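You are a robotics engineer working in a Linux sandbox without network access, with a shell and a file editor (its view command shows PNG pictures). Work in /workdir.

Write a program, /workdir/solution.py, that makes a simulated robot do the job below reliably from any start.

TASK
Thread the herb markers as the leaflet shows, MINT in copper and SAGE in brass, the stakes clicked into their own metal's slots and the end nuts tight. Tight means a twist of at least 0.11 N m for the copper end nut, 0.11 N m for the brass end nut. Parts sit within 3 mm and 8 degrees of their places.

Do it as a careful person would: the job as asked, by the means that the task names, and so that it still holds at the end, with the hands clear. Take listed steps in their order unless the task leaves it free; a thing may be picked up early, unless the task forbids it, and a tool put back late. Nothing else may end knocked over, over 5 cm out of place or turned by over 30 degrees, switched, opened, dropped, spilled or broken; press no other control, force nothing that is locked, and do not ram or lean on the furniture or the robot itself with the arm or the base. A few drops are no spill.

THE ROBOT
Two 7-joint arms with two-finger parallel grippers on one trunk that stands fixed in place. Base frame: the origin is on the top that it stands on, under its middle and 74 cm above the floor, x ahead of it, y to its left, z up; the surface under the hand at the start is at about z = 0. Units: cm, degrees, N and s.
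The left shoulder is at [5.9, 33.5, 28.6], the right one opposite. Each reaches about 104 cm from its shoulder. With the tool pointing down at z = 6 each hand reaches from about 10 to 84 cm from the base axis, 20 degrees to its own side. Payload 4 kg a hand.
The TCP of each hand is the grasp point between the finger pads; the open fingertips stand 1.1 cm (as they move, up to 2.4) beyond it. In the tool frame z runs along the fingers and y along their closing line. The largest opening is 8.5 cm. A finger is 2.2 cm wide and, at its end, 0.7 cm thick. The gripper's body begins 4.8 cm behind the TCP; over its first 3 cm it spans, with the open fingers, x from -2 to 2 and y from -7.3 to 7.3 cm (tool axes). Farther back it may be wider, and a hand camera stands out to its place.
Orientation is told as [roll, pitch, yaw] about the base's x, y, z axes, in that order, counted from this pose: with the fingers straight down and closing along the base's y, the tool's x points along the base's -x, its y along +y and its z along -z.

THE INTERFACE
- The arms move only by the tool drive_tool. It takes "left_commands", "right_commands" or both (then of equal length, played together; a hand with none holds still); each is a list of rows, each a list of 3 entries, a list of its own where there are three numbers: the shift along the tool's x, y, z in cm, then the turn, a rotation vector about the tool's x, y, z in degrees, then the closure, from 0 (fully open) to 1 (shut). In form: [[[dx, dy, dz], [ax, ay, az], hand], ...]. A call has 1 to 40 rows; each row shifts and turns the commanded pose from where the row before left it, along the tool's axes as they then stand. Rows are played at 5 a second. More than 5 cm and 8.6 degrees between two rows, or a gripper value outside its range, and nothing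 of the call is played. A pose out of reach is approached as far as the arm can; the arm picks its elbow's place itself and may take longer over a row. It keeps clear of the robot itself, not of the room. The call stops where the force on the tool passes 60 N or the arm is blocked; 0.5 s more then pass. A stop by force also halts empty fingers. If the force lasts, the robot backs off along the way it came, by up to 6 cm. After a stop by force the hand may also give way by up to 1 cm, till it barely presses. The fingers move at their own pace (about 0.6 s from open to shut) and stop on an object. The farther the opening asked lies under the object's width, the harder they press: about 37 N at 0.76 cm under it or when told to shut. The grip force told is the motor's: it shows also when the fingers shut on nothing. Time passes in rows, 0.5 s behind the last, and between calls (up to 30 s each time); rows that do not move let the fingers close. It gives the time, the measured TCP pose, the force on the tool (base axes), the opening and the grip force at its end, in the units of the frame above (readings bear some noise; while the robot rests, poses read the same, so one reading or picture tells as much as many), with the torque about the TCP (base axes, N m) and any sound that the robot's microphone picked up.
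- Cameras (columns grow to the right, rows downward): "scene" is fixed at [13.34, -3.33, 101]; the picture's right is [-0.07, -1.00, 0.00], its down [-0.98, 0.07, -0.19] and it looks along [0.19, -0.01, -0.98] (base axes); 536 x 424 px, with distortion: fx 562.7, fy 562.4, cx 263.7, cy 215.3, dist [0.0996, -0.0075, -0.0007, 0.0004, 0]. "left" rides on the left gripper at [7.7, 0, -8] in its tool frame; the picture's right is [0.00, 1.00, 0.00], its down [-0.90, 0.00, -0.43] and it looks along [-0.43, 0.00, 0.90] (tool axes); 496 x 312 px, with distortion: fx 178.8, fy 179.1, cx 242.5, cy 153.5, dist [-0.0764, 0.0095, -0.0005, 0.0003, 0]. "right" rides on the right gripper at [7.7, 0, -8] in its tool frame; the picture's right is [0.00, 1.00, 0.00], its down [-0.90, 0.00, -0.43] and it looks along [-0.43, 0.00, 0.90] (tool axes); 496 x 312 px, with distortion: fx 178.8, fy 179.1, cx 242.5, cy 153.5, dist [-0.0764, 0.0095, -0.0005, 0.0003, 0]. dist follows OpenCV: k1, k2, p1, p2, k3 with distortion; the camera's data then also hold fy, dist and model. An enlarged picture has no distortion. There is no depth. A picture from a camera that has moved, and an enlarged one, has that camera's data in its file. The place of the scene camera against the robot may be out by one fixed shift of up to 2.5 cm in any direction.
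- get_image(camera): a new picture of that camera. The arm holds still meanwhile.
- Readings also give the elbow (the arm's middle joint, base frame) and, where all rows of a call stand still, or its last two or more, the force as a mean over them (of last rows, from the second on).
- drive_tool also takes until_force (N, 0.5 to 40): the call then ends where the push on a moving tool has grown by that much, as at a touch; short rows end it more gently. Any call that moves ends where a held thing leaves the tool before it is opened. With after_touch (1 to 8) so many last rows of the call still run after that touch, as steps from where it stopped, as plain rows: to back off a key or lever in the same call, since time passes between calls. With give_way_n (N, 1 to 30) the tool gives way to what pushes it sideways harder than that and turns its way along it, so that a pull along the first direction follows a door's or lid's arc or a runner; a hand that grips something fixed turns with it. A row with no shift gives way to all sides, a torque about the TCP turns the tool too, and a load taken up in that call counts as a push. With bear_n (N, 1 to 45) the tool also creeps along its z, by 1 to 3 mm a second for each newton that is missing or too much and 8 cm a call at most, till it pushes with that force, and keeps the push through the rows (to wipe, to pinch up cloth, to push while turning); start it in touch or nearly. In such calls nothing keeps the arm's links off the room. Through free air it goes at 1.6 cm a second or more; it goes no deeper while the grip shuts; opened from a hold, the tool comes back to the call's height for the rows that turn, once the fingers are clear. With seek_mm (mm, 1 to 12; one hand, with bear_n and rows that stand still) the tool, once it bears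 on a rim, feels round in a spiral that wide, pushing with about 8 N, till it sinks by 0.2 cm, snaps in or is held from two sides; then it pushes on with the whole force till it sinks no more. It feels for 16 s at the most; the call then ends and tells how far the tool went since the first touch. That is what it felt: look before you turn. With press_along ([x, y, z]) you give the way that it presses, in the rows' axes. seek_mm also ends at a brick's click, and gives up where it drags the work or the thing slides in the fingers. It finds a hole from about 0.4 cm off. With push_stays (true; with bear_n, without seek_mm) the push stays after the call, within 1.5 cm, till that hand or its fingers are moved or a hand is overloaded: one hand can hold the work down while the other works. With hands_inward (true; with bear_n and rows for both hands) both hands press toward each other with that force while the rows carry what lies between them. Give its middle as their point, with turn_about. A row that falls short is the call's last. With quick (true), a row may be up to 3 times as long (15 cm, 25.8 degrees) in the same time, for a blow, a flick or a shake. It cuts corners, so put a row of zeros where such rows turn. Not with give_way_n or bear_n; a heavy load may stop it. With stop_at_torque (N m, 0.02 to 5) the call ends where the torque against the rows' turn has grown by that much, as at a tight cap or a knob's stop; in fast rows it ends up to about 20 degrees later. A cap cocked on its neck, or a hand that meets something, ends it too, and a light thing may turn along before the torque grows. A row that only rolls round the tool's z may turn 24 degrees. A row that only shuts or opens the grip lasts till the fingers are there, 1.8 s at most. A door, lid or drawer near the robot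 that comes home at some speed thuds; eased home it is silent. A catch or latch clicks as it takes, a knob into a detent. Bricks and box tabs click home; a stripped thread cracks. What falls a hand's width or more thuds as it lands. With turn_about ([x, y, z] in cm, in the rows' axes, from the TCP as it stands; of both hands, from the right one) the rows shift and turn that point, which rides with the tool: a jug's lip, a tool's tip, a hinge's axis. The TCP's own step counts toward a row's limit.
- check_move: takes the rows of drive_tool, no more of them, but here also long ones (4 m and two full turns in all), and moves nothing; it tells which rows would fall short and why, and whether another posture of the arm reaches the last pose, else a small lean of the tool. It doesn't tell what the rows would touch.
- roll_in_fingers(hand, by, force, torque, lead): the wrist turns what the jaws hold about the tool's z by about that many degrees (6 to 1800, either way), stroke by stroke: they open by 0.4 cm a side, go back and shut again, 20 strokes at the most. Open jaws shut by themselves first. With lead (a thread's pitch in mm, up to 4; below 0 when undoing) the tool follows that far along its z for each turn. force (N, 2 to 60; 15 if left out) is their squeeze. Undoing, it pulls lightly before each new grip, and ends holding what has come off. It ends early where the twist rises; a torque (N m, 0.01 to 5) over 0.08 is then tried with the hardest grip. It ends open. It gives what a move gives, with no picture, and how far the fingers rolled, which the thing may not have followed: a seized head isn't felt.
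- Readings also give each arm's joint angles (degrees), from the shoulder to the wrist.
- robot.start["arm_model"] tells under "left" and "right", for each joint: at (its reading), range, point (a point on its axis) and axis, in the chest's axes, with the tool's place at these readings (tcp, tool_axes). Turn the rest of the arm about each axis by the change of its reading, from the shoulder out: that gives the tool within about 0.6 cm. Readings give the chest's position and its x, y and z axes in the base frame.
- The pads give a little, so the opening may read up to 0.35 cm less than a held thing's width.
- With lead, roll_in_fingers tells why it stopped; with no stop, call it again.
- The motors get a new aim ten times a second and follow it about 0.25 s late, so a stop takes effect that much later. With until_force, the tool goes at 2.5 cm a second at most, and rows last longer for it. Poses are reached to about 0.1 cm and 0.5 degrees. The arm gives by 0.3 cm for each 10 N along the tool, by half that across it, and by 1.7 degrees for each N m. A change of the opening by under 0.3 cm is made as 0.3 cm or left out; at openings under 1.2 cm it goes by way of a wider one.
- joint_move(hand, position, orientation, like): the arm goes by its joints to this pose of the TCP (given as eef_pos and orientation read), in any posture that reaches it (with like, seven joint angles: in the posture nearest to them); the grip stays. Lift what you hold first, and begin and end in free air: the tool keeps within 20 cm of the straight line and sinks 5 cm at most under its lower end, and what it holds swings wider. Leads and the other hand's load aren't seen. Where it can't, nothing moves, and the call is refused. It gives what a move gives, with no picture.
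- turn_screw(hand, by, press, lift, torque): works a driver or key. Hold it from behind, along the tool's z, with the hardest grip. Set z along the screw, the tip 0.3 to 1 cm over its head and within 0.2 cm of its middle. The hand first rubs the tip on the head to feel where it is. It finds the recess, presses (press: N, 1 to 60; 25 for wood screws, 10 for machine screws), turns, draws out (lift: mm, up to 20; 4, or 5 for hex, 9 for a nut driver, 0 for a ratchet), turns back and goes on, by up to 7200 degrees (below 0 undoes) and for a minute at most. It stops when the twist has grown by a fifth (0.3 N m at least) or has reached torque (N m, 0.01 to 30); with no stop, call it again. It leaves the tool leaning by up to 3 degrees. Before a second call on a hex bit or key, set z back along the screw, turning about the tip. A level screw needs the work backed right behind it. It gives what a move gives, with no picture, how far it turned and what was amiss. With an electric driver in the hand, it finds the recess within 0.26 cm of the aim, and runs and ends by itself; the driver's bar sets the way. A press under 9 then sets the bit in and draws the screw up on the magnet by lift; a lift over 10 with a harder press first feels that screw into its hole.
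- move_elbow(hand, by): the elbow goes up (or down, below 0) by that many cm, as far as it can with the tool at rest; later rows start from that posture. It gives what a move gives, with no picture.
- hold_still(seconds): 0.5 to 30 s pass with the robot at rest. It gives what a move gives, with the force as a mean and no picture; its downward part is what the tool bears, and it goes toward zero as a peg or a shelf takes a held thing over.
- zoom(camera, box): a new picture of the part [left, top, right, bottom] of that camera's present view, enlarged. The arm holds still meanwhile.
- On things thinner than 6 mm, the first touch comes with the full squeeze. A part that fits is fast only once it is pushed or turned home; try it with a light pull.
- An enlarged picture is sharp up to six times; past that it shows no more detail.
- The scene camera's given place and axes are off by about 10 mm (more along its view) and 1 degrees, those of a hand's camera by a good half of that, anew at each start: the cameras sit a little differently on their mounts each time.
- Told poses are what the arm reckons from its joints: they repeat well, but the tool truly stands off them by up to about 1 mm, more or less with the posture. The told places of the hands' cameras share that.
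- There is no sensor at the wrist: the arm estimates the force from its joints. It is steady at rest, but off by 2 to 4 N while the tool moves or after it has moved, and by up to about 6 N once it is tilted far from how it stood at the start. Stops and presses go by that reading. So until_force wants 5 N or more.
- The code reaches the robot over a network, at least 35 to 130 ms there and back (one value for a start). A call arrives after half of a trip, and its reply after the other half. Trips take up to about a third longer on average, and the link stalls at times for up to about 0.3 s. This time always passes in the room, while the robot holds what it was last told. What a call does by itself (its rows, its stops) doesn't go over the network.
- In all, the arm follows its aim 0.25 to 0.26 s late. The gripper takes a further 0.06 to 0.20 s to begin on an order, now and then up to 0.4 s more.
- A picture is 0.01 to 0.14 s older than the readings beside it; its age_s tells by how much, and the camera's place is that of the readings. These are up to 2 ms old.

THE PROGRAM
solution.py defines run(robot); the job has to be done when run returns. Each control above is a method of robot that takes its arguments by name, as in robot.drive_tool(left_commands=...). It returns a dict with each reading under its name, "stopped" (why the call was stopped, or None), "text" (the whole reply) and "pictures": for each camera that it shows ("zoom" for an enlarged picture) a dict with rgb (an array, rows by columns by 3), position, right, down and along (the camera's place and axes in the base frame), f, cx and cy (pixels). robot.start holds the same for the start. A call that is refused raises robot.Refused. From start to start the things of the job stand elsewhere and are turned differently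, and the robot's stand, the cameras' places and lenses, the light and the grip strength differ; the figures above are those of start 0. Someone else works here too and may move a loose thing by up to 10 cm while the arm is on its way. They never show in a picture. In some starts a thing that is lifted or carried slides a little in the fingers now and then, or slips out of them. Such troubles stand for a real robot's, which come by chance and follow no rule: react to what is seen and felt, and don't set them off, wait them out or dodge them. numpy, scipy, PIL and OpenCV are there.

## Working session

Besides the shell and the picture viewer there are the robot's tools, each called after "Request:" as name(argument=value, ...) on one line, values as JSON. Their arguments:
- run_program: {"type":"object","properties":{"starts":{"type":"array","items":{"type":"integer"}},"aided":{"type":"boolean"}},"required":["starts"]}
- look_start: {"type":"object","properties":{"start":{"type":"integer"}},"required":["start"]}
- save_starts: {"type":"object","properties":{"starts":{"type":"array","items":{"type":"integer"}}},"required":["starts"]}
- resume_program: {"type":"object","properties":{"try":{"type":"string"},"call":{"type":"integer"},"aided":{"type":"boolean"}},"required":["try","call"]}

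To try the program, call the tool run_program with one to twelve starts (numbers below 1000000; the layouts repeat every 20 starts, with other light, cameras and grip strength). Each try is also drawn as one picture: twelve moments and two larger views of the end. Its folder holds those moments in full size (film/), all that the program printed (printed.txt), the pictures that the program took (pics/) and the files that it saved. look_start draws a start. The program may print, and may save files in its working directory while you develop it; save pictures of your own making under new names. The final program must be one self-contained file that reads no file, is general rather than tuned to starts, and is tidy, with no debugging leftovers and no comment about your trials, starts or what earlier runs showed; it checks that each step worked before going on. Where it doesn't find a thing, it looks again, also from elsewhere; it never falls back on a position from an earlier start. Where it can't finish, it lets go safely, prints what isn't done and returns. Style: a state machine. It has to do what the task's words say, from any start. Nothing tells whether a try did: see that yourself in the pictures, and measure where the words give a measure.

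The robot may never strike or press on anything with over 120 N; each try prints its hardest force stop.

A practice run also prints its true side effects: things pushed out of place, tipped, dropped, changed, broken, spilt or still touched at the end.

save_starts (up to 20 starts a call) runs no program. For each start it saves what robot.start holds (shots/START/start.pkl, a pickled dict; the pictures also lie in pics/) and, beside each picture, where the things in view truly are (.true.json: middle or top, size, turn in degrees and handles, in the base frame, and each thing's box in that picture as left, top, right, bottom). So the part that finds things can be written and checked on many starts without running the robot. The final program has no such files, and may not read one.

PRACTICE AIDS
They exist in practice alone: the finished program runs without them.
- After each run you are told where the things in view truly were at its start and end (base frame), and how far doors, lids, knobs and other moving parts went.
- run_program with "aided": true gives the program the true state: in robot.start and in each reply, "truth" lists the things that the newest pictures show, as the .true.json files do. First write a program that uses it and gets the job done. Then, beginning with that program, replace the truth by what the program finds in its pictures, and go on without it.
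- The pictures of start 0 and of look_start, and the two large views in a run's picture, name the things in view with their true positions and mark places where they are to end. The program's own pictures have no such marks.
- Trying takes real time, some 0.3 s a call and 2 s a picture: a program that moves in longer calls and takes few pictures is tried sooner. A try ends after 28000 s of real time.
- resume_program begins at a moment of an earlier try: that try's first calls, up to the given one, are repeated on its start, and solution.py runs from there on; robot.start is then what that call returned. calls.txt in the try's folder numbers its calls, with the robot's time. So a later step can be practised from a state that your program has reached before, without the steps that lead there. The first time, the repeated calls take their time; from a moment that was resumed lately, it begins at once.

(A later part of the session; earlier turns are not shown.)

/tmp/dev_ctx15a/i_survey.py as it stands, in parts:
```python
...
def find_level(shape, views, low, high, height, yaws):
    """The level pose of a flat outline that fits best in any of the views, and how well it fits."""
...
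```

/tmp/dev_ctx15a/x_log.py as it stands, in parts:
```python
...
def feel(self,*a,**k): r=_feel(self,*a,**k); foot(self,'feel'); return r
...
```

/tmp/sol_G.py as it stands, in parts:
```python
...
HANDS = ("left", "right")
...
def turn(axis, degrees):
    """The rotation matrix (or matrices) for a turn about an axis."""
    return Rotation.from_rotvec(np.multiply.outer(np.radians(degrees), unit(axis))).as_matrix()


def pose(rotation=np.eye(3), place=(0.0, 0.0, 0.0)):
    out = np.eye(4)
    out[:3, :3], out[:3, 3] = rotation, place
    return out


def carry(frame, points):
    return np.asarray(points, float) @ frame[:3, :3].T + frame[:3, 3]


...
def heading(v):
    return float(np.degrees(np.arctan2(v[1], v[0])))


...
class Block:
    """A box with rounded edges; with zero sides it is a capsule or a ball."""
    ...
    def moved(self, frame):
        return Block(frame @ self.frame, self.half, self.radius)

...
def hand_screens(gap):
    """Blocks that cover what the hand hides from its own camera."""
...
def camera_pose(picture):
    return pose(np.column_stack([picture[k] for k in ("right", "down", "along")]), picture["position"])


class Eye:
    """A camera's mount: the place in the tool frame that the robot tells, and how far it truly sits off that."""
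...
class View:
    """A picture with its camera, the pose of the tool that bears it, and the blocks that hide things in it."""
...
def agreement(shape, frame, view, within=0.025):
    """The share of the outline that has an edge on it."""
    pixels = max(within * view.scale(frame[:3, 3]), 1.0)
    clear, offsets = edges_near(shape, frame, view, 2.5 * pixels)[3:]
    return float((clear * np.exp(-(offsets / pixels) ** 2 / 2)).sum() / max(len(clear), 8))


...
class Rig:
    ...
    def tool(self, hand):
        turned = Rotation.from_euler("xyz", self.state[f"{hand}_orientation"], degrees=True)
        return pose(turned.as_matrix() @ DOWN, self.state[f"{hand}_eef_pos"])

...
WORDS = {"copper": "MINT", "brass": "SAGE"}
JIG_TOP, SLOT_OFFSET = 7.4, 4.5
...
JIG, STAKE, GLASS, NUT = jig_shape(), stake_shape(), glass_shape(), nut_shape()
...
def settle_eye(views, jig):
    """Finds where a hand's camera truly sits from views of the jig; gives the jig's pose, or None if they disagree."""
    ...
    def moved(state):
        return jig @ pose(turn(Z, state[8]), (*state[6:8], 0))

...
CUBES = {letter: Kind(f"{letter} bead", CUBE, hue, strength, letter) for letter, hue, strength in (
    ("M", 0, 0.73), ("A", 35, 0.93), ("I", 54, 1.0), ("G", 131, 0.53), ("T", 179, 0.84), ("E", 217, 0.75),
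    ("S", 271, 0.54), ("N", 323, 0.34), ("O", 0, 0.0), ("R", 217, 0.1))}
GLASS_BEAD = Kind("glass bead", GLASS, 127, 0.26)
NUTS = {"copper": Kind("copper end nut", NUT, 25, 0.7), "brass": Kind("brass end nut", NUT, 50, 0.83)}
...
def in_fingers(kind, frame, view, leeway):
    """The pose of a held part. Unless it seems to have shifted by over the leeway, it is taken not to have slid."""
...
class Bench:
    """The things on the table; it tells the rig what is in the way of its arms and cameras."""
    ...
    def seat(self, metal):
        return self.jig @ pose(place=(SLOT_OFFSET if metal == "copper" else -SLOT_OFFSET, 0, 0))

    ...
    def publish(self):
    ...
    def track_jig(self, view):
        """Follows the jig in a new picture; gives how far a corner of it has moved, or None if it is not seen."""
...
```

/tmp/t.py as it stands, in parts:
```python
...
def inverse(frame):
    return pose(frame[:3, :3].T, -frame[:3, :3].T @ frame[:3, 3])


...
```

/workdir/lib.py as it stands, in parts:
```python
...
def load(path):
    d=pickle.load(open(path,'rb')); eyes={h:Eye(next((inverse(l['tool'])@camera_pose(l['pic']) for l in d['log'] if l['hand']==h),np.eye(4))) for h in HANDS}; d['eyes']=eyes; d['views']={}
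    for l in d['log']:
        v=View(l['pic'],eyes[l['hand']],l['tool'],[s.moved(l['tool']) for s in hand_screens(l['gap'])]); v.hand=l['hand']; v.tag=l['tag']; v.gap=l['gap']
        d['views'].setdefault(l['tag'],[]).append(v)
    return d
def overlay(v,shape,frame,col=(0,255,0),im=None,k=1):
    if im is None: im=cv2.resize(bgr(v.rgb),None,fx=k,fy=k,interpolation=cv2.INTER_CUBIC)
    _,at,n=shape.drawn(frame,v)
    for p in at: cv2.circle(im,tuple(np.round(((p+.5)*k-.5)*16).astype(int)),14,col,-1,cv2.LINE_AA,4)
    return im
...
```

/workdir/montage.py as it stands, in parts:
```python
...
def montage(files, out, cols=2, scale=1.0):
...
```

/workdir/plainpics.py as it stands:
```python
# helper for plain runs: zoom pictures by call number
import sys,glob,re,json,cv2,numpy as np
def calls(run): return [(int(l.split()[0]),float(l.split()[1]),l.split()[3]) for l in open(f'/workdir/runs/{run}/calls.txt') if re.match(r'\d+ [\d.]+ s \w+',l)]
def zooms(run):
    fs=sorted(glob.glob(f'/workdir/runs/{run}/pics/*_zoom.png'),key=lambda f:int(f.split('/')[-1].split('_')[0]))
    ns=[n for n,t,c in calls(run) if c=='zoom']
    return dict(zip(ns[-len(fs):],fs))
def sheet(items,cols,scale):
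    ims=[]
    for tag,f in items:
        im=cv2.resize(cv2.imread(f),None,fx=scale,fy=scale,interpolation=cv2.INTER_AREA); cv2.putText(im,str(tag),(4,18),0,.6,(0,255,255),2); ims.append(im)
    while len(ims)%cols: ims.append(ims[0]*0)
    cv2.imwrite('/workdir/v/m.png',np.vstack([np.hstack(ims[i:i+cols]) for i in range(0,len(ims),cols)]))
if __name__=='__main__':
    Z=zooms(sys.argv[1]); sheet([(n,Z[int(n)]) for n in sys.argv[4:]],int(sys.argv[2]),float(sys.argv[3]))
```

View /workdir/runs/045_start99/film.png

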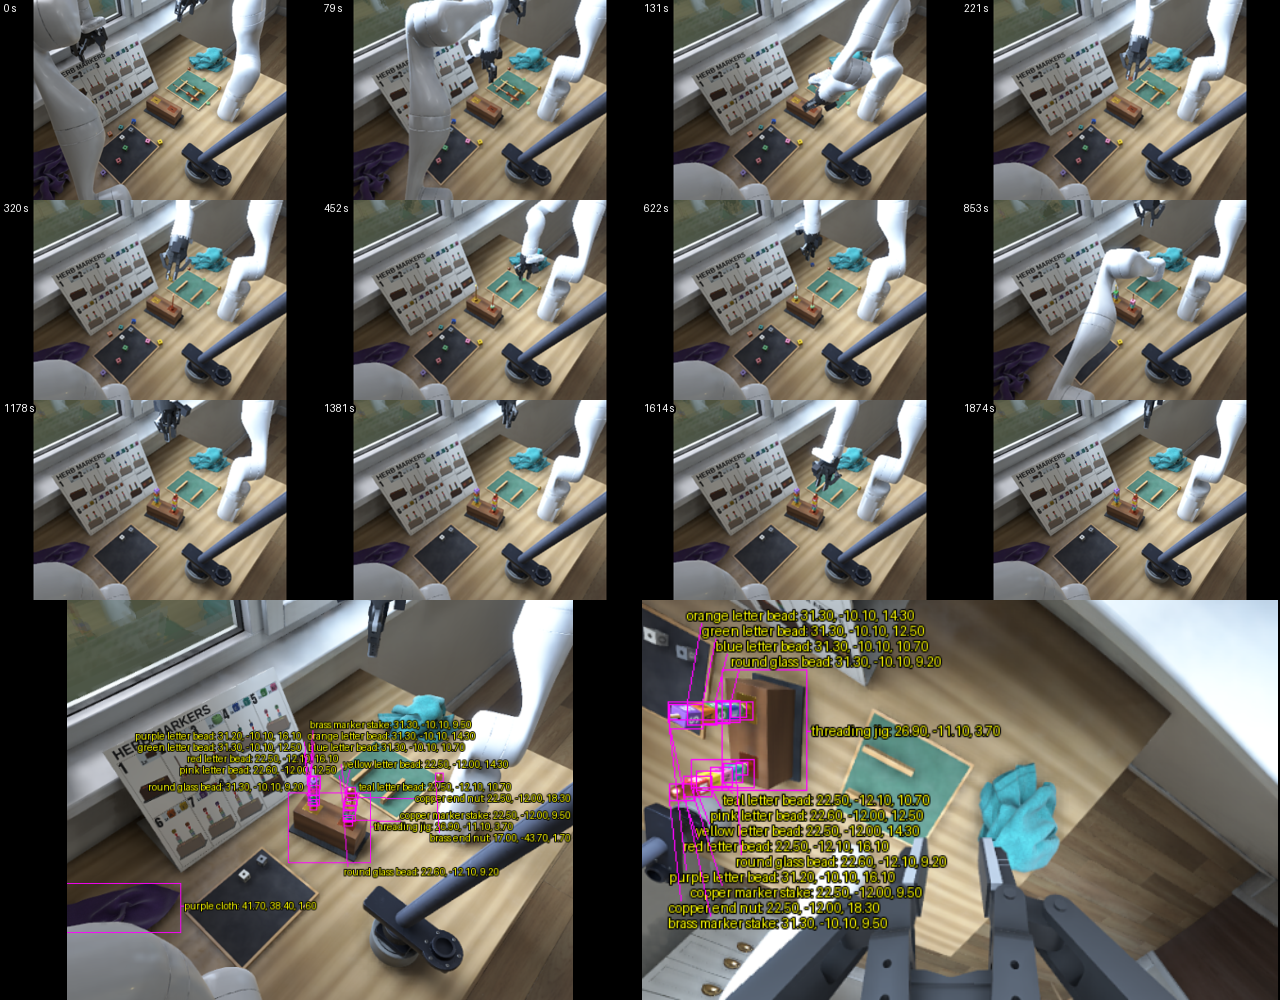

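```bash
cd /workdir; awk '{printf "%s:%s:%s ", $1,int($2),substr($4,1,4)}' runs/045_start99/calls.txt | tr ' ' '\n' | sed -n 500,615p | tr '\n' ' '; python3 - <<'E'
from plainpics import *
Z=zooms('045_start99'); ns=[n for n in Z if 520<=n<=600]; print(ns); sheet([(n,Z[n]) for n in ns[-30:]],6,.5)
E
```

```text
500:989:zoom 501:989:zoom 502:990:driv 503:991:driv 504:993:driv 505:995:driv 506:996:driv 507:997:driv 508:998:driv 509:998:zoom 510:999:zoom 511:1003:join 512:1003:zoom 513:1005:driv 514:1005:zoom 515:1008:driv 516:1009:join 517:1009:zoom 518:1010:driv 519:1012:driv 520:1013:driv 521:1013:zoom 522:1014:driv 523:1018:join 524:1019:join 525:1019:zoom 526:1019:zoom 527:1020:driv 528:1021:driv 529:1023:driv 530:1024:driv 531:1025:driv 532:1026:driv 533:1027:driv 534:1028:zoom 535:1028:zoom 536:1033:join 537:1056:driv 538:1062:join 539:1062:zoom 540:1063:driv 541:1065:driv 542:1066:driv 543:1066:zoom 544:1067:driv 545:1069:join 546:1069:zoom 547:1070:driv 548:1071:driv 549:1072:driv 550:1074:driv 551:1077:join 552:1077:zoom 553:1078:driv 554:1078:zoom 555:1083:driv 556:1084:join 557:1084:zoom 558:1085:driv 559:1087:driv 560:1088:driv 561:1088:zoom 562:1089:driv 563:1094:join 564:1096:join 565:1096:zoom 566:1097:zoom 567:1098:driv 568:1098:driv 569:1100:driv 570:1102:driv 571:1116:driv 572:1124:driv 573:1126:driv 574:1127:driv 575:1128:driv 576:1129:zoom 577:1129:zoom 578:1133:join 579:1133:zoom 580:1134:zoom 581:1140:join 582:1140:zoom 583:1141:zoom 584:1146:join 585:1146:zoom 586:1147:zoom 587:1151:join 588:1151:zoom 589:1154:join 590:1160:join 591:1160:zoom 592:1171:join 593:1178:join 594:1178:zoom 595:1187:join 596:1195:join 597:1195:zoom 598:1196:driv 599:1196:zoom 600:1209:join 601:1210:zoom 602:1211:driv 603:1211:zoom 604:1218:join 605:1219:join 606:1219:zoom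 607:1221:driv 608:1221:zoom 609:1231:join 610:1231:zoom 611:1233:driv 612:1233:zoom 613:1239:join 614:1242:join 615:1243:zoom [521, 525, 526, 534, 535, 539, 543, 546, 552, 554, 557, 561, 565, 566, 576, 577, 579, 580, 582, 583, 585, 586, 588, 591, 594, 597, 599]
```

View /workdir/v/m.png

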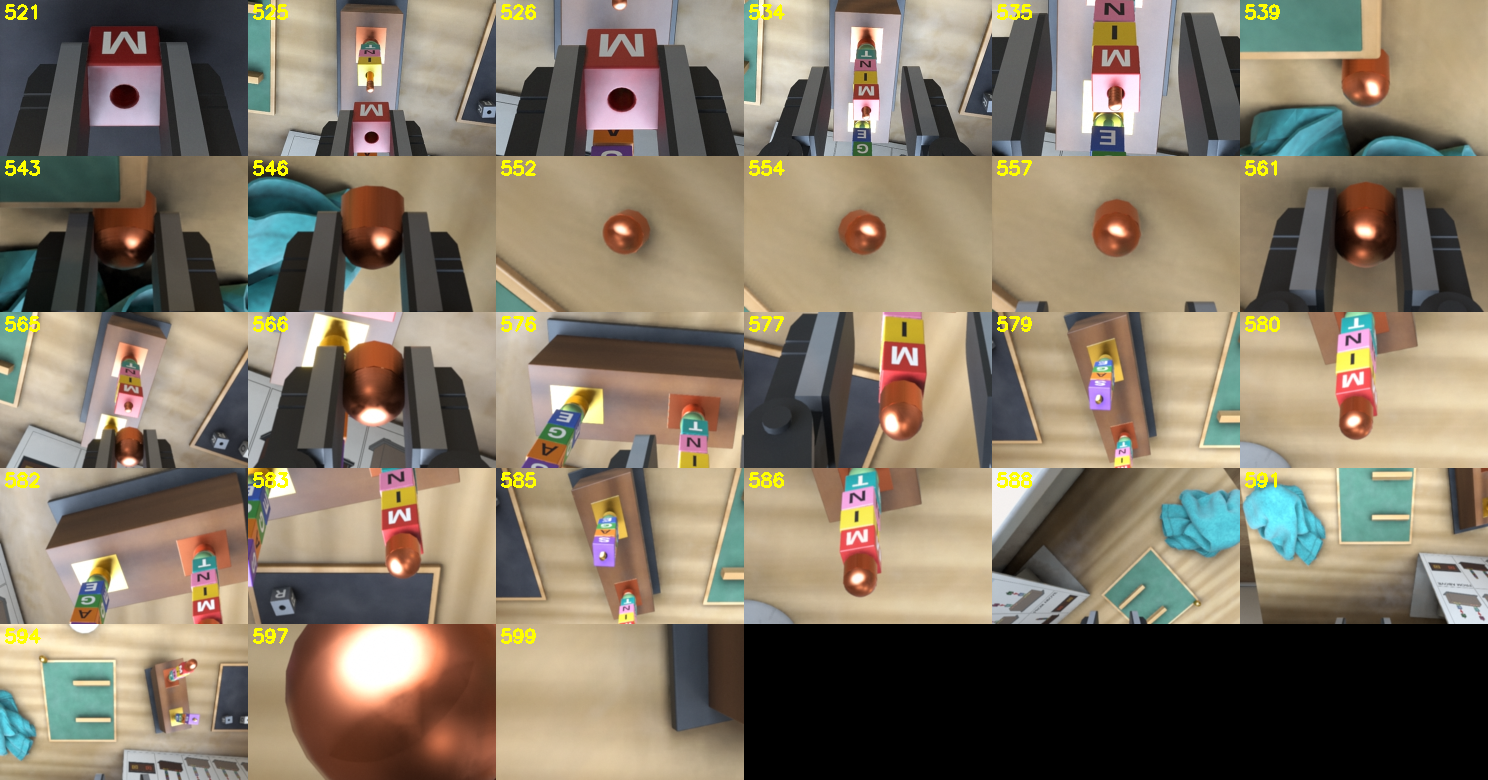

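```bash
cd /workdir; cat runs/045_start99/pics/$(ls runs/045_start99/pics | grep zoom.json | tail -1); echo; sed -n 9,35p dev/d_view.py; grep -n "def track_jig" -A32 dev/k_bench.py
```

```text
{"position": [15.01, -9.21, 28.86], "right": [1.0, -0.0045, 0.0028], "down": [-0.0053, -0.9032, 0.4292], "along": [0.0006, -0.4292, -0.9032], "f": 1030.9, "cx": -98.9, "cy": 377.5, "age_s": 0.021}
class Eye:
    """A camera's mount: the place in the tool frame that the robot tells, and how far it truly sits off that."""

    def __init__(self, mount=np.eye(4)):
        self.mount, self.error = mount, np.eye(4)


class View:
    """A picture with its camera, the pose of the tool that bears it, and the blocks that hide things in it."""

    def __init__(self, picture, eye, tool, screens=()):
        self.rgb = np.asarray(picture["rgb"], np.float32)
        self.smooth = cv2.GaussianBlur(self.rgb, (0, 0), 0.8)
        self.size = np.array(self.rgb.shape[1::-1])
        self.focal = np.array([picture["f"], picture.get("fy", picture["f"])], float)
        self.centre = np.array([picture["cx"], picture["cy"]], float)
        self.lens = np.array(picture.get("dist", np.zeros(5)), float)
        self.eye, self.tool, self.told, self.screens = eye, tool, tool @ eye.mount, list(screens)

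    @property
    def frame(self):
        return self.told @ self.eye.error

    @property
    def place(self):
        return self.frame[:3, 3]

101:    def track_jig(self, view):
102-        """Follows the jig in a new picture; gives how far a corner of it has moved, or None if it is not seen."""
103-        seeds = [self.jig @ pose(place=shift) for shift in grid((0, -0.35, 0.35), (0, -0.35, 0.35), [0])]
104-        jig, share = best_fit(JIG, seeds, [view], (0.3, 0.3, 0.001, 0.001, 0.001, 1), (0.25, 0.12, 0.06, 0.04))
105-        if share < JIG_MATCH:
106-            middle, yaws = self.jig[:2, 3], heading(self.jig[:3, 0]) + np.arange(-90, 90, 3)
107-            jig, share = find_level(JIG, [view], middle - 22, middle + 22, JIG_TOP, yaws)
108-            if share < 0.5:
109-                return None
110-        moved = np.linalg.norm(carry(jig, JIG_CORNERS) - carry(self.jig, JIG_CORNERS), axis=1).max()
111-        self.jig = jig
112-        self.publish()
113-        return moved
114-
115-    def track_boards(self, view):
116-        for side, (x, y) in BOARD_HALVES.items():
117-            if view.shows(carry(self.boards[side], grid((-x, 0, x), (-y, 0, y), [0]))).mean() > 0.7:
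118-                frame, share = find_board(side, [view])
119-                if share > 0.7:
120-                    self.boards[side] = frame
121-
122-    def note_stake(self, metal, frame):
123-        """Takes down where a loose stake lies; with no pose, its place is not known any more."""
124-        self.stakes.pop(metal, None)
125-        if frame is not None:
126-            self.stakes[metal] = frame
127-        self.publish()
128-
129-    def take_in(self, view, middle, stake_height):
130-        """Brings the loose things up to date from an overview round a place."""
131-        low, high = np.maximum(middle[:2] - 32, LOW), np.minimum(middle[:2] + 32, HIGH)
132-        for metal in (metal for metal in WORDS if metal not in self.stacks):
133-            known, found = self.stakes.get(metal), stake_in(view, metal, low, high, stake_height)
```

```bash
cd /workdir; cat > t111.py <<'E'
from lib import *
from plainpics import zooms
import json,sys
run='045_start99'; Zs=zooms(run)
def pic(f):
    d=json.load(open(f[:-4]+'.json')); d['rgb']=cv2.imread(f)[...,::-1]; return d
mount=pose(np.array([[0,1,0],[-.9,0,-.43],[-.43,0,.9]]).T/np.array([1,.9975,.9975]),(7.7,0,-8))
def view(n,gap=3.):
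    p=pic(Zs[n]); tool=camera_pose(p)@inverse(mount)
    return View(p,Eye(mount),tool,[s.moved(tool) for s in hand_screens(gap)])
if __name__=='__main__':
  ims=[]
  for n in (500,509,525,534,565,576,579,582,585,594):
    v=view(n); J,s=find_level(JIG,[v],np.array((22,-18.)),np.array((34,-5.)),JIG_TOP,np.arange(-10,30,2.))
    print(n,'tool',v.tool[:3,3],v.tool[:3,2],round(heading(-v.tool[:3,0])),'jig',J[:3,3],round(heading(J[:3,0]),1),round(s,2),'copper seat',carry(J,(-4.5,0,0))[:2])
    if n>=534: im=overlay(v,JIG,J); cv2.putText(im,str(n),(4,18),0,.6,(0,255,255),2); ims.append(im)
  montage(ims,'v/m.png',3,1)
E
python3 t111.py; grep -n "def find_level" -A12 dev/i_survey.py; grep -n "JIG_MATCH" dev/*.py | head -3
```

```text
500 tool [ 32.79 -11.64  23.72] [-0.  0. -1.] 9 jig [ 27.66 -12.23   7.4 ] 6.4 0.53 copper seat [ 23.19 -12.73]
509 tool [ 26.88 -12.53  24.2 ] [ 0. -0. -1.] 9 jig [ 27.95 -12.17   7.4 ] 6.3 0.59 copper seat [ 23.47 -12.67]
525 tool [ 24.17 -12.48  23.76] [-0.08 -0.01 -1.  ] 9 jig [ 28.78 -12.09   7.4 ] 6.2 0.52 copper seat [ 24.3  -12.57]
534 tool [ 18.23 -13.48  24.71] [-0.09 -0.02 -1.  ] 9 jig [ 28.45 -12.07   7.4 ] 6.3 0.62 copper seat [ 23.98 -12.57]
565 tool [ 23.97 -12.45  23.52] [-0.  0. -1.] 21 jig [ 29.16 -11.54   7.4 ] 6.3 0.43 copper seat [ 24.69 -12.04]
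576 tool [ 24.32 -18.89  24.07] [-0.02  0.   -1.  ] 108 jig [26.24 -9.97  7.4 ] 12.3 0.58 copper seat [ 21.85 -10.93]
579 tool [ 27.78 -12.52  34.25] [-0.43  0.   -0.9 ] 180 jig [ 25.25 -11.25   7.4 ] 13.0 0.63 copper seat [ 20.87 -12.27]
582 tool [ 23.91 -16.38  34.22] [ 0.    0.43 -0.9 ] 90 jig [26.63 -9.49  7.4 ] 12.9 0.6 copper seat [ 22.24 -10.49]
585 tool [ 27.75 -12.53  34.21] [-0.42  0.   -0.91] 180 jig [ 25.13 -11.24   7.4 ] 12.9 0.65 copper seat [ 20.74 -12.25]
594 tool [ 35.8  -23.03  35.67] [-0.19  0.   -0.98] 0 jig [ 28.17 -10.91   7.4 ] 13.0 0.7 copper seat [ 23.78 -11.93]
10:def find_level(shape, views, low, high, height, yaws):
11-    """The level pose of a flat outline that fits best in any of the views, and how well it fits."""
12-    found = []
13-    for view in views:
14-        guess = search_plane(shape, [view], low, high, height, turn(Z, yaws), 0.17)[0]
15-        frame, share = fit(shape, guess, [view], (1, 1, 1.2, 0.01, 0.01, 3), (0.3, 0.2, 0.2))
16-        found.append((pose(frame[:3, :3], (*frame[:2, 3], height)),
17-                      share * view.shows(carry(frame, shape.edges[:, :3])).mean()))
18-    return max(found, key=lambda pair: pair[1])
19-
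20-
21-def find_board(side, views):
22-    half_x, half_y = BOARD_HALVES[side]
dev/h_calib.py:6:JIG_MATCH = 0.6
dev/k_bench.py:105:        if share < JIG_MATCH:
```

View /workdir/v/m.png

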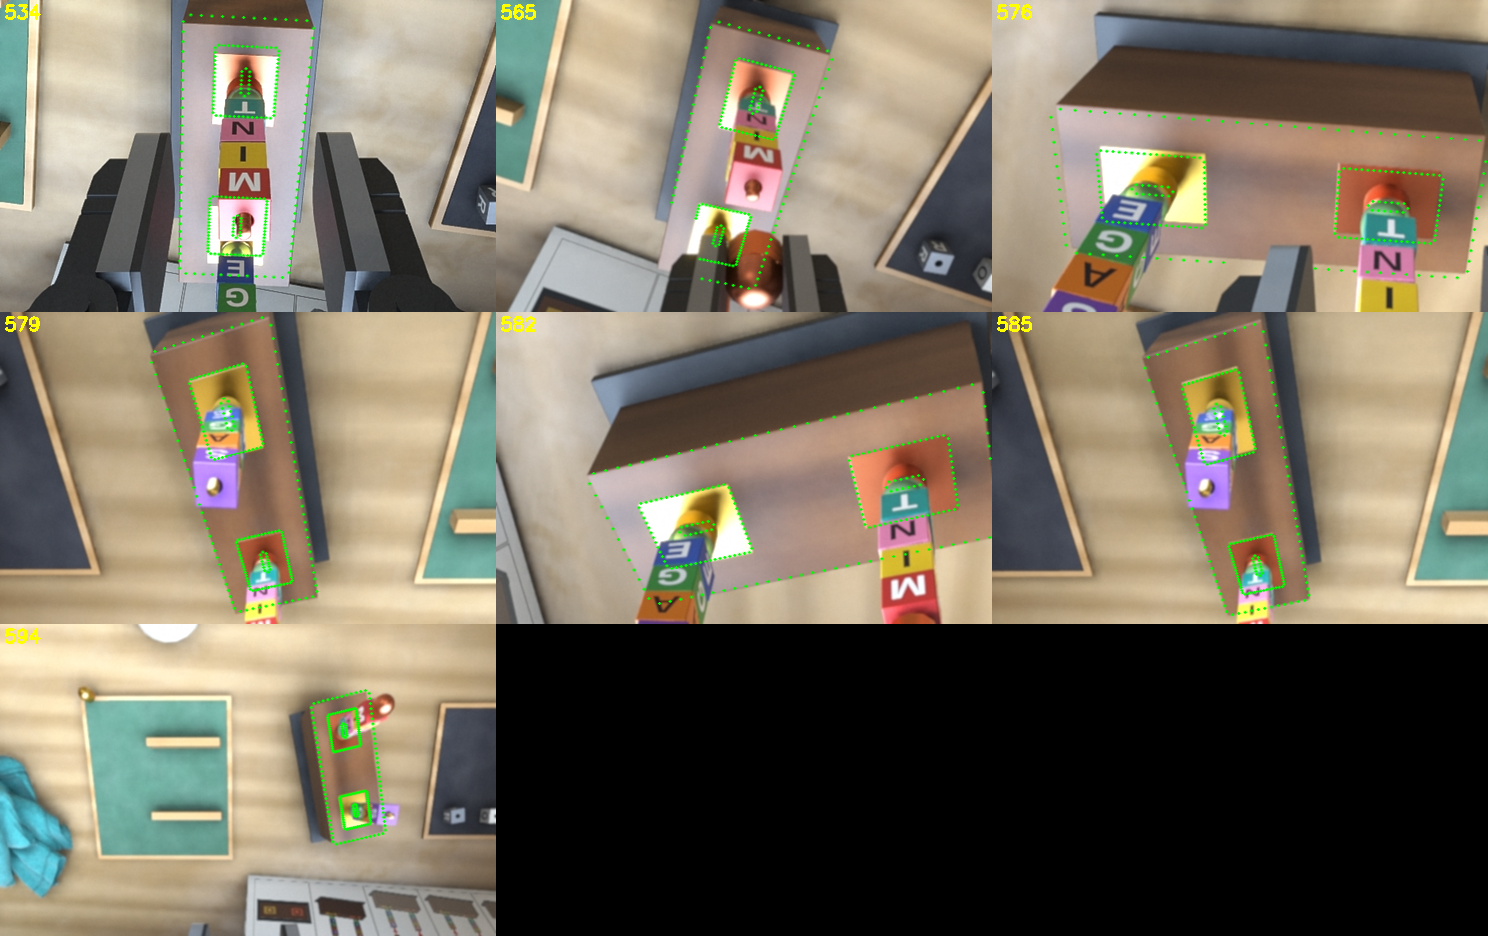

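```bash
cd /workdir; sed -n 1,100p dev/k_bench.py; cat dev/h_calib.py | sed -n 5,47p; grep -n "def in_fingers" -A22 dev/j_parts.py; grep -n "def readiness" -A16 dev/l_plan.py
```

```text
# ---------------------------------------------------------------- what is known of the bench

WORKSPACE = [TABLE, Block.between((-50, 55, 0), (100, 90, 150))]
UNKNOWN = Block.between((10, -70, 0), (70, 70, 20))


class Spot:
    """Something bead-sized. Its kind and pose are known once it has been looked at closely."""

    def __init__(self, place, tint, contrast=1.0):
        self.place, self.tint, self.faintness = place, tint, max(1 - contrast / 0.3, 0)
        self.kind = self.frame = None
        self.looks, self.grasps = [], []

    def doubt(self, kind):
        """How unlikely it is that a closer look will show this kind of part."""
        return kind.unlike(self.tint) + 1.5 * self.faintness + 1.2 * len(self.looks) + 2.0 * (self.kind is not None)

    def block(self):
        if self.kind is None:
            return Block(pose(place=self.place), (0, 0, 0), 1.35)
        if self.kind.letter:
            return Block(self.frame, (0.8, 0.8, 0.8), 0.25)
        return Block(self.frame, (0, 0, self.kind.half - 0.5), self.kind.radius + 0.15)


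class Bench:
    """The things on the table; it tells the rig what is in the way of its arms and cameras."""

    def __init__(self, rig):
        self.rig, self.jig, self.leaflet, self.back_wall, self.cloths = rig, None, [], [], []
        self.boards, self.stakes, self.stacks, self.spots = {}, {}, {}, []
        rig.things = {"workspace": WORKSPACE, "unknown": [UNKNOWN]}

    def seat(self, metal):
        return self.jig @ pose(place=(SLOT_OFFSET if metal == "copper" else -SLOT_OFFSET, 0, 0))

    def stack_height(self, metal):
        return COLLAR + sum(2 * kind.half for kind in self.stacks[metal])

    def board_blocks(self, spare=0.0):
        return [Block.between((-x - spare, -y - spare, -5), (x + spare, y + spare, 0), self.boards[side])
                for side, (x, y) in BOARD_HALVES.items()]

    def publish(self):
        rails = [Block.between((x - 0.7, -1.3, 0), (x + 0.7, 8.7, 1.9), self.boards["right"]) for x in (4.5, -5.0)]
        jig = [Block.between((-8.15, -3.35, -JIG_TOP), (8.15, 3.35, 0), self.jig),
               Block.between((-9, -4.7, -JIG_TOP), (9, 4.7, 0.6 - JIG_TOP), self.jig)]
        things = {"workspace": WORKSPACE + self.back_wall, "boards": self.board_blocks(0.25), "rails": rails,
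                  "jig": jig, "leaflet": self.leaflet, "cloths": self.cloths}
        things.update({spot: [spot.block()] for spot in self.spots})
        for metal, frame in self.stakes.items():
            things[metal] = [Block.between((-0.7, -0.1, -BLADE), (0.7, 0.1, 0), frame, 0.2),
                             Block.between((0, 0, 0), (0, 0, ROD_TIP), frame, 0.45),
                             Block(frame @ pose(place=Z * COLLAR / 2), (0, 0, 0), 1.2)]
        for metal in self.stacks:
            things[metal] = [Block.between((0, 0, 0), (0, 0, ROD_TIP - 0.2), self.seat(metal), 0.3),
                             Block.between((-1, -1, 0), (1, 1, self.stack_height(metal)), self.seat(metal))]
        self.rig.things = things
        self.rig.screens = [Block.between((-7.9, -3.1, -JIG_TOP), (7.9, 3.1, -0.15), self.jig), *self.leaflet,
                            *(block for metal in self.stacks for block in things[metal])]

    def edge_distance(self, points):
        """How far points lie outside the nearer board, seen from above."""
        flat = np.asarray(points) * (1, 1, 0) - 2.5 * Z
        return np.min([block.distance(flat) for block in self.board_blocks()], axis=0)

    def floors(self, point):
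        """The heights of what a part at this place may lie on."""
        if point[2] > JIG_TOP:
            return [JIG_TOP]
        outside = self.edge_distance(point)
        return [0.0] if outside > 1.7 else [BOARD_TOP] if outside < -0.6 else [0.0, BOARD_TOP]

    # --- taking in pictures

    def find_fixtures(self, overviews, wide_views):
        jig, share = find_level(JIG, overviews, (8, -35), (60, 35), JIG_TOP, np.arange(0, 180, 3))
        if share < 0.65:
            raise Setback("the jig is not to be seen")
        self.jig = copper_first(jig, overviews)
        if not self.find_surroundings(overviews, wide_views):
            raise Setback("a board or the leaflet is not to be seen")

    def find_surroundings(self, overviews, wide_views):
        """Finds the boards, the leaflet and the cloths; tells whether they were to be seen."""
        boards = {side: find_board(side, overviews) for side in HANDS}
        leaflet, contrast = find_leaflet(wide_views)
        if min(share for _, share in boards.values()) < 0.6 or contrast < 0.08:
            return False
        self.boards = {side: frame for side, (frame, _) in boards.items()}
        self.leaflet = [Block.between((0, -21, 0), (20, 21, 30.6), leaflet, 0.5)]
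        self.back_wall = [Block.between((leaflet[0, 3] + 18, -150, 0), (150, 150, 150))]
        self.publish()
        self.cloths = [Heaps(overviews + wide_views, self.rig.screens + self.board_blocks())]
        self.publish()
        return True

JIG_CORNERS = grid((-8, 8), (-3.2, 3.2), [0.0])
JIG_MATCH = 0.6


def settle_eye(views, jig):
    """Finds where a hand's camera truly sits from views of the jig; gives the jig's pose, or None if they disagree."""
    seen = []
    for view in views:
        yaws = heading(jig[:3, 0]) + np.arange(-3, 3.1, 1.5)
        seeds = [search_plane(JIG, [view], jig[:2, 3] - 11, jig[:2, 3] + 11, height, turn(Z, yaws), 0.12)[0]
                 for height in JIG_TOP + np.linspace(-2.1, 2.1, 7)]
        frame, share = best_fit(JIG, seeds, [view], (1, 1, 1, 2, 2, 3), (0.3, 0.2, 0.1, 0.05))
        if share > 0.72:
            seen.append((view.told, inverse(view.frame) @ frame))

    def moved(state):
        return jig @ pose(turn(Z, state[8]), (*state[6:8], 0))

    def misses(state):
        offs = np.array([inverse(moved(state)) @ told @ nudge(state[:6]) @ local for told, local in seen])
        turns = Rotation.from_matrix(offs[:, :3, :3]).as_rotvec(degrees=True) - (*state[9:], 0)
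        return np.concatenate([offs[:, :3, 3].ravel() / 0.06, turns.ravel() / 0.3, state[9:] / 0.3])

    if len(seen) < 4:
        return None
    found = optimize.least_squares(misses, np.zeros(11), loss="soft_l1", f_scale=2.0)
    if np.sqrt(np.mean(found.fun ** 2)) > 1.6:
        return None
    views[0].eye.error = nudge(found.x[:6])
    return moved(found.x)


def yellowness(colours):
    """Where a metal's colours lie between red (0) and yellow (1)."""
    red, green, blue = colours[colours.max(axis=1) <= max(250, np.percentile(colours.max(axis=1), 20))].T
    return float(np.median((green - blue) / np.maximum(red - blue, 5)))


def copper_first(jig, views):
    """The jig's frame with x toward the copper plate."""
    plate = grid(SLOT_OFFSET + np.linspace(-1.6, 1.6, 6), (-1.3, -1.1, 1.1, 1.3), [0.0])
    return min((jig, jig @ pose(turn(Z, 180))),
               key=lambda frame: yellowness(np.vstack([view.colours(carry(frame, plate)) for view in views])))
227:def in_fingers(kind, frame, view, leeway):
228-    """The pose of a held part. Unless it seems to have shifted by over the leeway, it is taken not to have slid."""
229-    axes = view.tool[:3, :3]
230-    steady, steady_share = fit(kind.shape, frame, [view], (0.2, 0.04, 0.01, 0.01, 0.01, 0.01),
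231-                               (0.15, 0.1, 0.06, 0.04, 0.03), axes)
232-    steps = grid(np.arange(-0.96, 1, 0.04), [0], np.arange(-0.9, 1, 0.1), [0], np.arange(-30, 33, 5), [0])
233-    seed = search_steps(kind.shape, [frame], view, steps, pose(axes, frame[:3, 3]), 2.6, 0.03)
234-    sight = unit(seed[:3, 3] - view.place)
235-    slid, share = best_fit(kind.shape, [shifted(seed, far * sight) for far in (-0.6, -0.3, 0, 0.3, 0.6)], [view],
236-                           (0.2, 0.04, 0.2, 0.5, 3, 0.5), (0.06, 0.04, 0.03), axes)
237-    if max(share, steady_share) < 0.35:
238-        return None
239-    still = np.linalg.norm((steady - frame)[:3, 3]) < leeway
240-    alike = np.linalg.norm(np.cross((slid - steady)[:3, 3], sight)) < 0.08 and turn_between(slid, steady) < 8
241-    return steady if (still and alike) or steady_share > share - (0.2 if still else -0.02) else slid
242-
243-
244-# ---------------------------------------------------------------- the stakes
245-
246-ON_RAILS = 2.8
247-STAKE_ENDS = np.outer((-BLADE, ROD_TIP), Z)
248-STAKE_LINE = np.linspace(STAKE_ENDS[0] + 0.4 * Z, STAKE_ENDS[1] - 0.4 * Z, 33)
249-
27:def readiness(kind, held, width):
28-    """A held part's tilt as a share of what threading allows; infinite if it is held badly in another way."""
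29-    held = kind.righted(held, -Z)
30-    tips = carry(inverse(held), grid((-PAD_HALF, PAD_HALF), (-width / 2, width / 2), [fingertip(width)]))
31-    if tips[:, 2].min() < 0.05 - kind.half or width > WIDEST or abs(held[0, 3]) > OFF_CENTRE:
32-        return np.inf
33-    return angle_between(held[:3, 2], -Z) / (8 if kind.shape is NUT else 18)
34-
35-
36-def landings(kind, held, width):
37-    """For each lean of the tool, the cost of putting a held part down like that, and the TCP's height for it."""
38-    ups = LEANING_UPS @ held[:3, :3]
39-    upright = np.abs(ups[:, 2]) if kind.reversible else ups[:, 2]
40-    lying = np.abs(ups[:, :2]).max(axis=1) if kind.letter else np.linalg.norm(ups[:, :2], axis=1)
41-    tilts = np.degrees(np.arccos(np.clip([upright, lying], -1, 1)))
42-    costs = np.where(tilts <= 20, (tilts / 12) ** 2 + [[0], [8]], 14 + tilts / 10).min(axis=0)
43-    resting = kind.depth(ups) - LEANING_UPS @ held[:3, 3]
```

```bash
cd /workdir; cat > t112.py <<'E'
from t111 import *
import types
ns=sorted(Zs); print(ns[:16])
J0=pose(turn(Z,6),(28.4,-12,7.4)); eyes={}
for h,sel in (('left',ns[3:9]),('right',ns[9:15])):
    e=Eye(mount); vs=[view(n,8.5) for n in sel]
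    for v in vs: v.eye=e
    J=settle_eye(vs,J0); eyes[h]=e; print(h,J[:3,3],heading(J[:3,0]),e.error[:3,3])
pickle.dump({h:e.error for h,e in eyes.items()},open('v/eyes99.pkl','wb'))
E
python3 t112.py
cat > t113.py <<'E'
from t111 import *
import types
E=pickle.load(open('v/eyes99.pkl','rb'))
def V(n,h,gap=3.):
    v=view(n,gap); v.eye.error=E[h]; return v
rig=types.SimpleNamespace(); b=Bench(rig); b.boards={h:pose(place=(0,200,0)) for h in HANDS}
b.stacks={m:[GLASS_BEAD]+[CUBES[c] for c in WORDS[m][::-1]] for m in WORDS}
J0=pose(turn(Z,6.3+180),(28.4,-12,7.4))
if __name__=='__main__':
  ims=[]
  for n,h in ((534,'left'),(534,'right'),(565,'left'),(565,'right'),(576,'right'),(579,'right'),(582,'right'),(585,'right'),(594,'right')):
    b.jig=J0.copy(); b.publish(); v=V(n,h,1.7 if n==565 else 3); v.screens+=rig.screens
    if n==565: v.screens.append(Block(v.tool@pose(place=1.5*Z),(0,0,0),1.3))
    m=b.track_jig(v); print(n,h,m,b.jig[:3,3],round(heading(b.jig[:3,0]),1),'seat',b.seat('copper')[:2,3],'tool',v.tool[:2,3])
  for n in(561,566):
    v=V(n,'right',1.7); F=v.tool@pose(np.diag([-1.,1,-1]),(0,0,1.4)); r=in_fingers(NUTS['copper'],F,v,.4); r=in_fingers(NUTS['copper'],r,v,.07); H=inverse(v.tool)@r; print(n,H[:3,3],H[:3,2],agreement(NUT,r,v)); ims.append(overlay(v,NUT,r))
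  montage(ims,'v/m.png',2,1.4)
E
python3 t113.py
```

```text
[4, 8, 12, 15, 17, 19, 21, 24, 26, 29, 31, 33, 35, 37, 39, 41]
left [ 28.38 -12.08   7.4 ] 6.590144285992474 [ 0.01 -0.53  0.33]
right [ 28.33 -12.06   7.4 ] 6.396242782330749 [ 0.15 -0.56 -0.96]
534 left 0.05003246542691103 [ 28.36 -11.99   7.4 ] -173.6 seat [ 23.89 -12.5 ] tool [ 18.23 -13.48]
534 right 0.7532651628298558 [ 27.73 -12.33   7.4 ] -173.7 seat [ 23.26 -12.83] tool [ 18.23 -13.48]
565 left None [ 28.4 -12.    7.4] -173.7 seat [ 23.93 -12.49] tool [ 23.97 -12.45]
565 right 0.08381273242090806 [ 28.35 -12.04   7.4 ] -173.5 seat [ 23.88 -12.54] tool [ 23.97 -12.45]
576 right None [ 28.4 -12.    7.4] -173.7 seat [ 23.93 -12.49] tool [ 24.32 -18.89]
579 right None [ 28.4 -12.    7.4] -173.7 seat [ 23.93 -12.49] tool [ 27.78 -12.52]
582 right None [ 28.4 -12.    7.4] -173.7 seat [ 23.93 -12.49] tool [ 23.91 -16.38]
585 right None [ 28.4 -12.    7.4] -173.7 seat [ 23.93 -12.49] tool [ 27.75 -12.53]
594 right 2.6593255632808823 [ 26.89 -11.12   7.4 ] -167.1 seat [ 22.5  -12.12] tool [ 35.8  -23.03]
561 [-0.07  0.03  2.03] [-0. -0. -1.] 0.6618451215128623
566 [0.09 0.04 1.8 ] [ 0.03 -0.   -1.  ] 0.7335573208364554
```

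View /workdir/v/m.png

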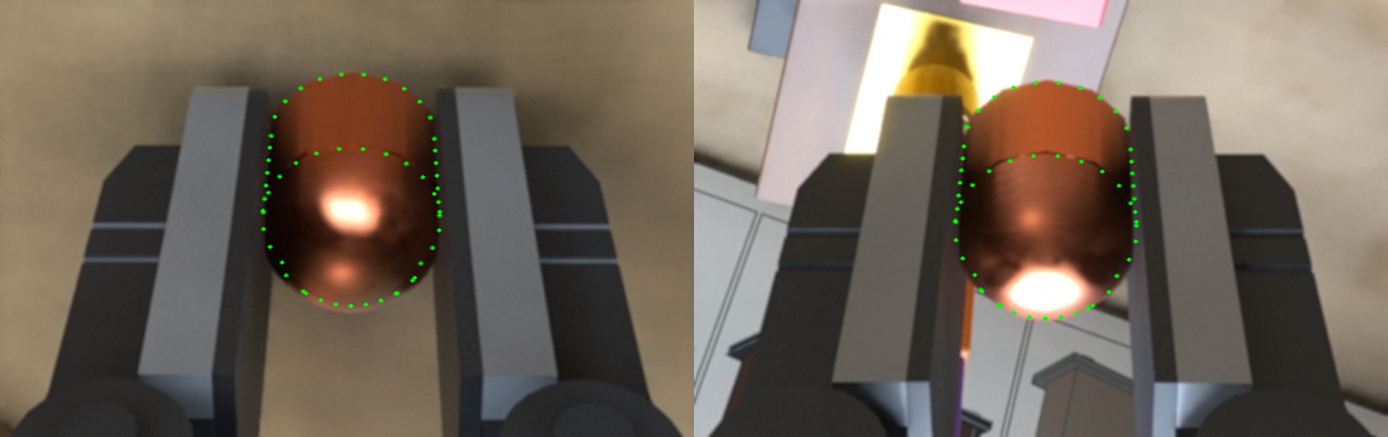

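```bash
cd /workdir; python3 - <<'E'
import glob,re
tot=0; feel=[]
for p in sorted(glob.glob('runs/0[234]*/trace.txt')):
    step=st=''; L=open(p).read().split('\n')
    for i,l in enumerate(L):
        m=re.match(r'== (\w+) after #(\d+) t=(\d+) : ?(.*)',l)
        if m:
            st,step=m[1],m[4]
            if st=='START_NUT': tot+=1
        if 'seek_mm' in l and 'nut' in step: print(p[5:-10],step[:10],re.sub(r"\{.*\}|z\[.*?\]",'',l)[:260]); print('      ',L[i-2][:110])
        if 'bear_n' in l and 'nut' in step and st=='THREAD' and 'seek' not in l: feel.append(p[5:-10])
print(tot,len(feel),feel[-20:])
E
```

```text
037_start55 copper end   #489 t=882 drive_tool right  -> [ 30.13 -11.05  19.89]  yaw 23 gap 1.6 F[-1.7 -0.1 -0.8] the right tool went since the first touch: [-0.44, -0.21, -0.55] | stopped in row 10 (right hand): it sank and bears again, or is held from two sides; the commanded pose
           foot feel [-0.02  0.05 10.39] off aim [0. 0. 0.] 0.0
150 3 ['036_start51', '036_start51', '037_start55']
```

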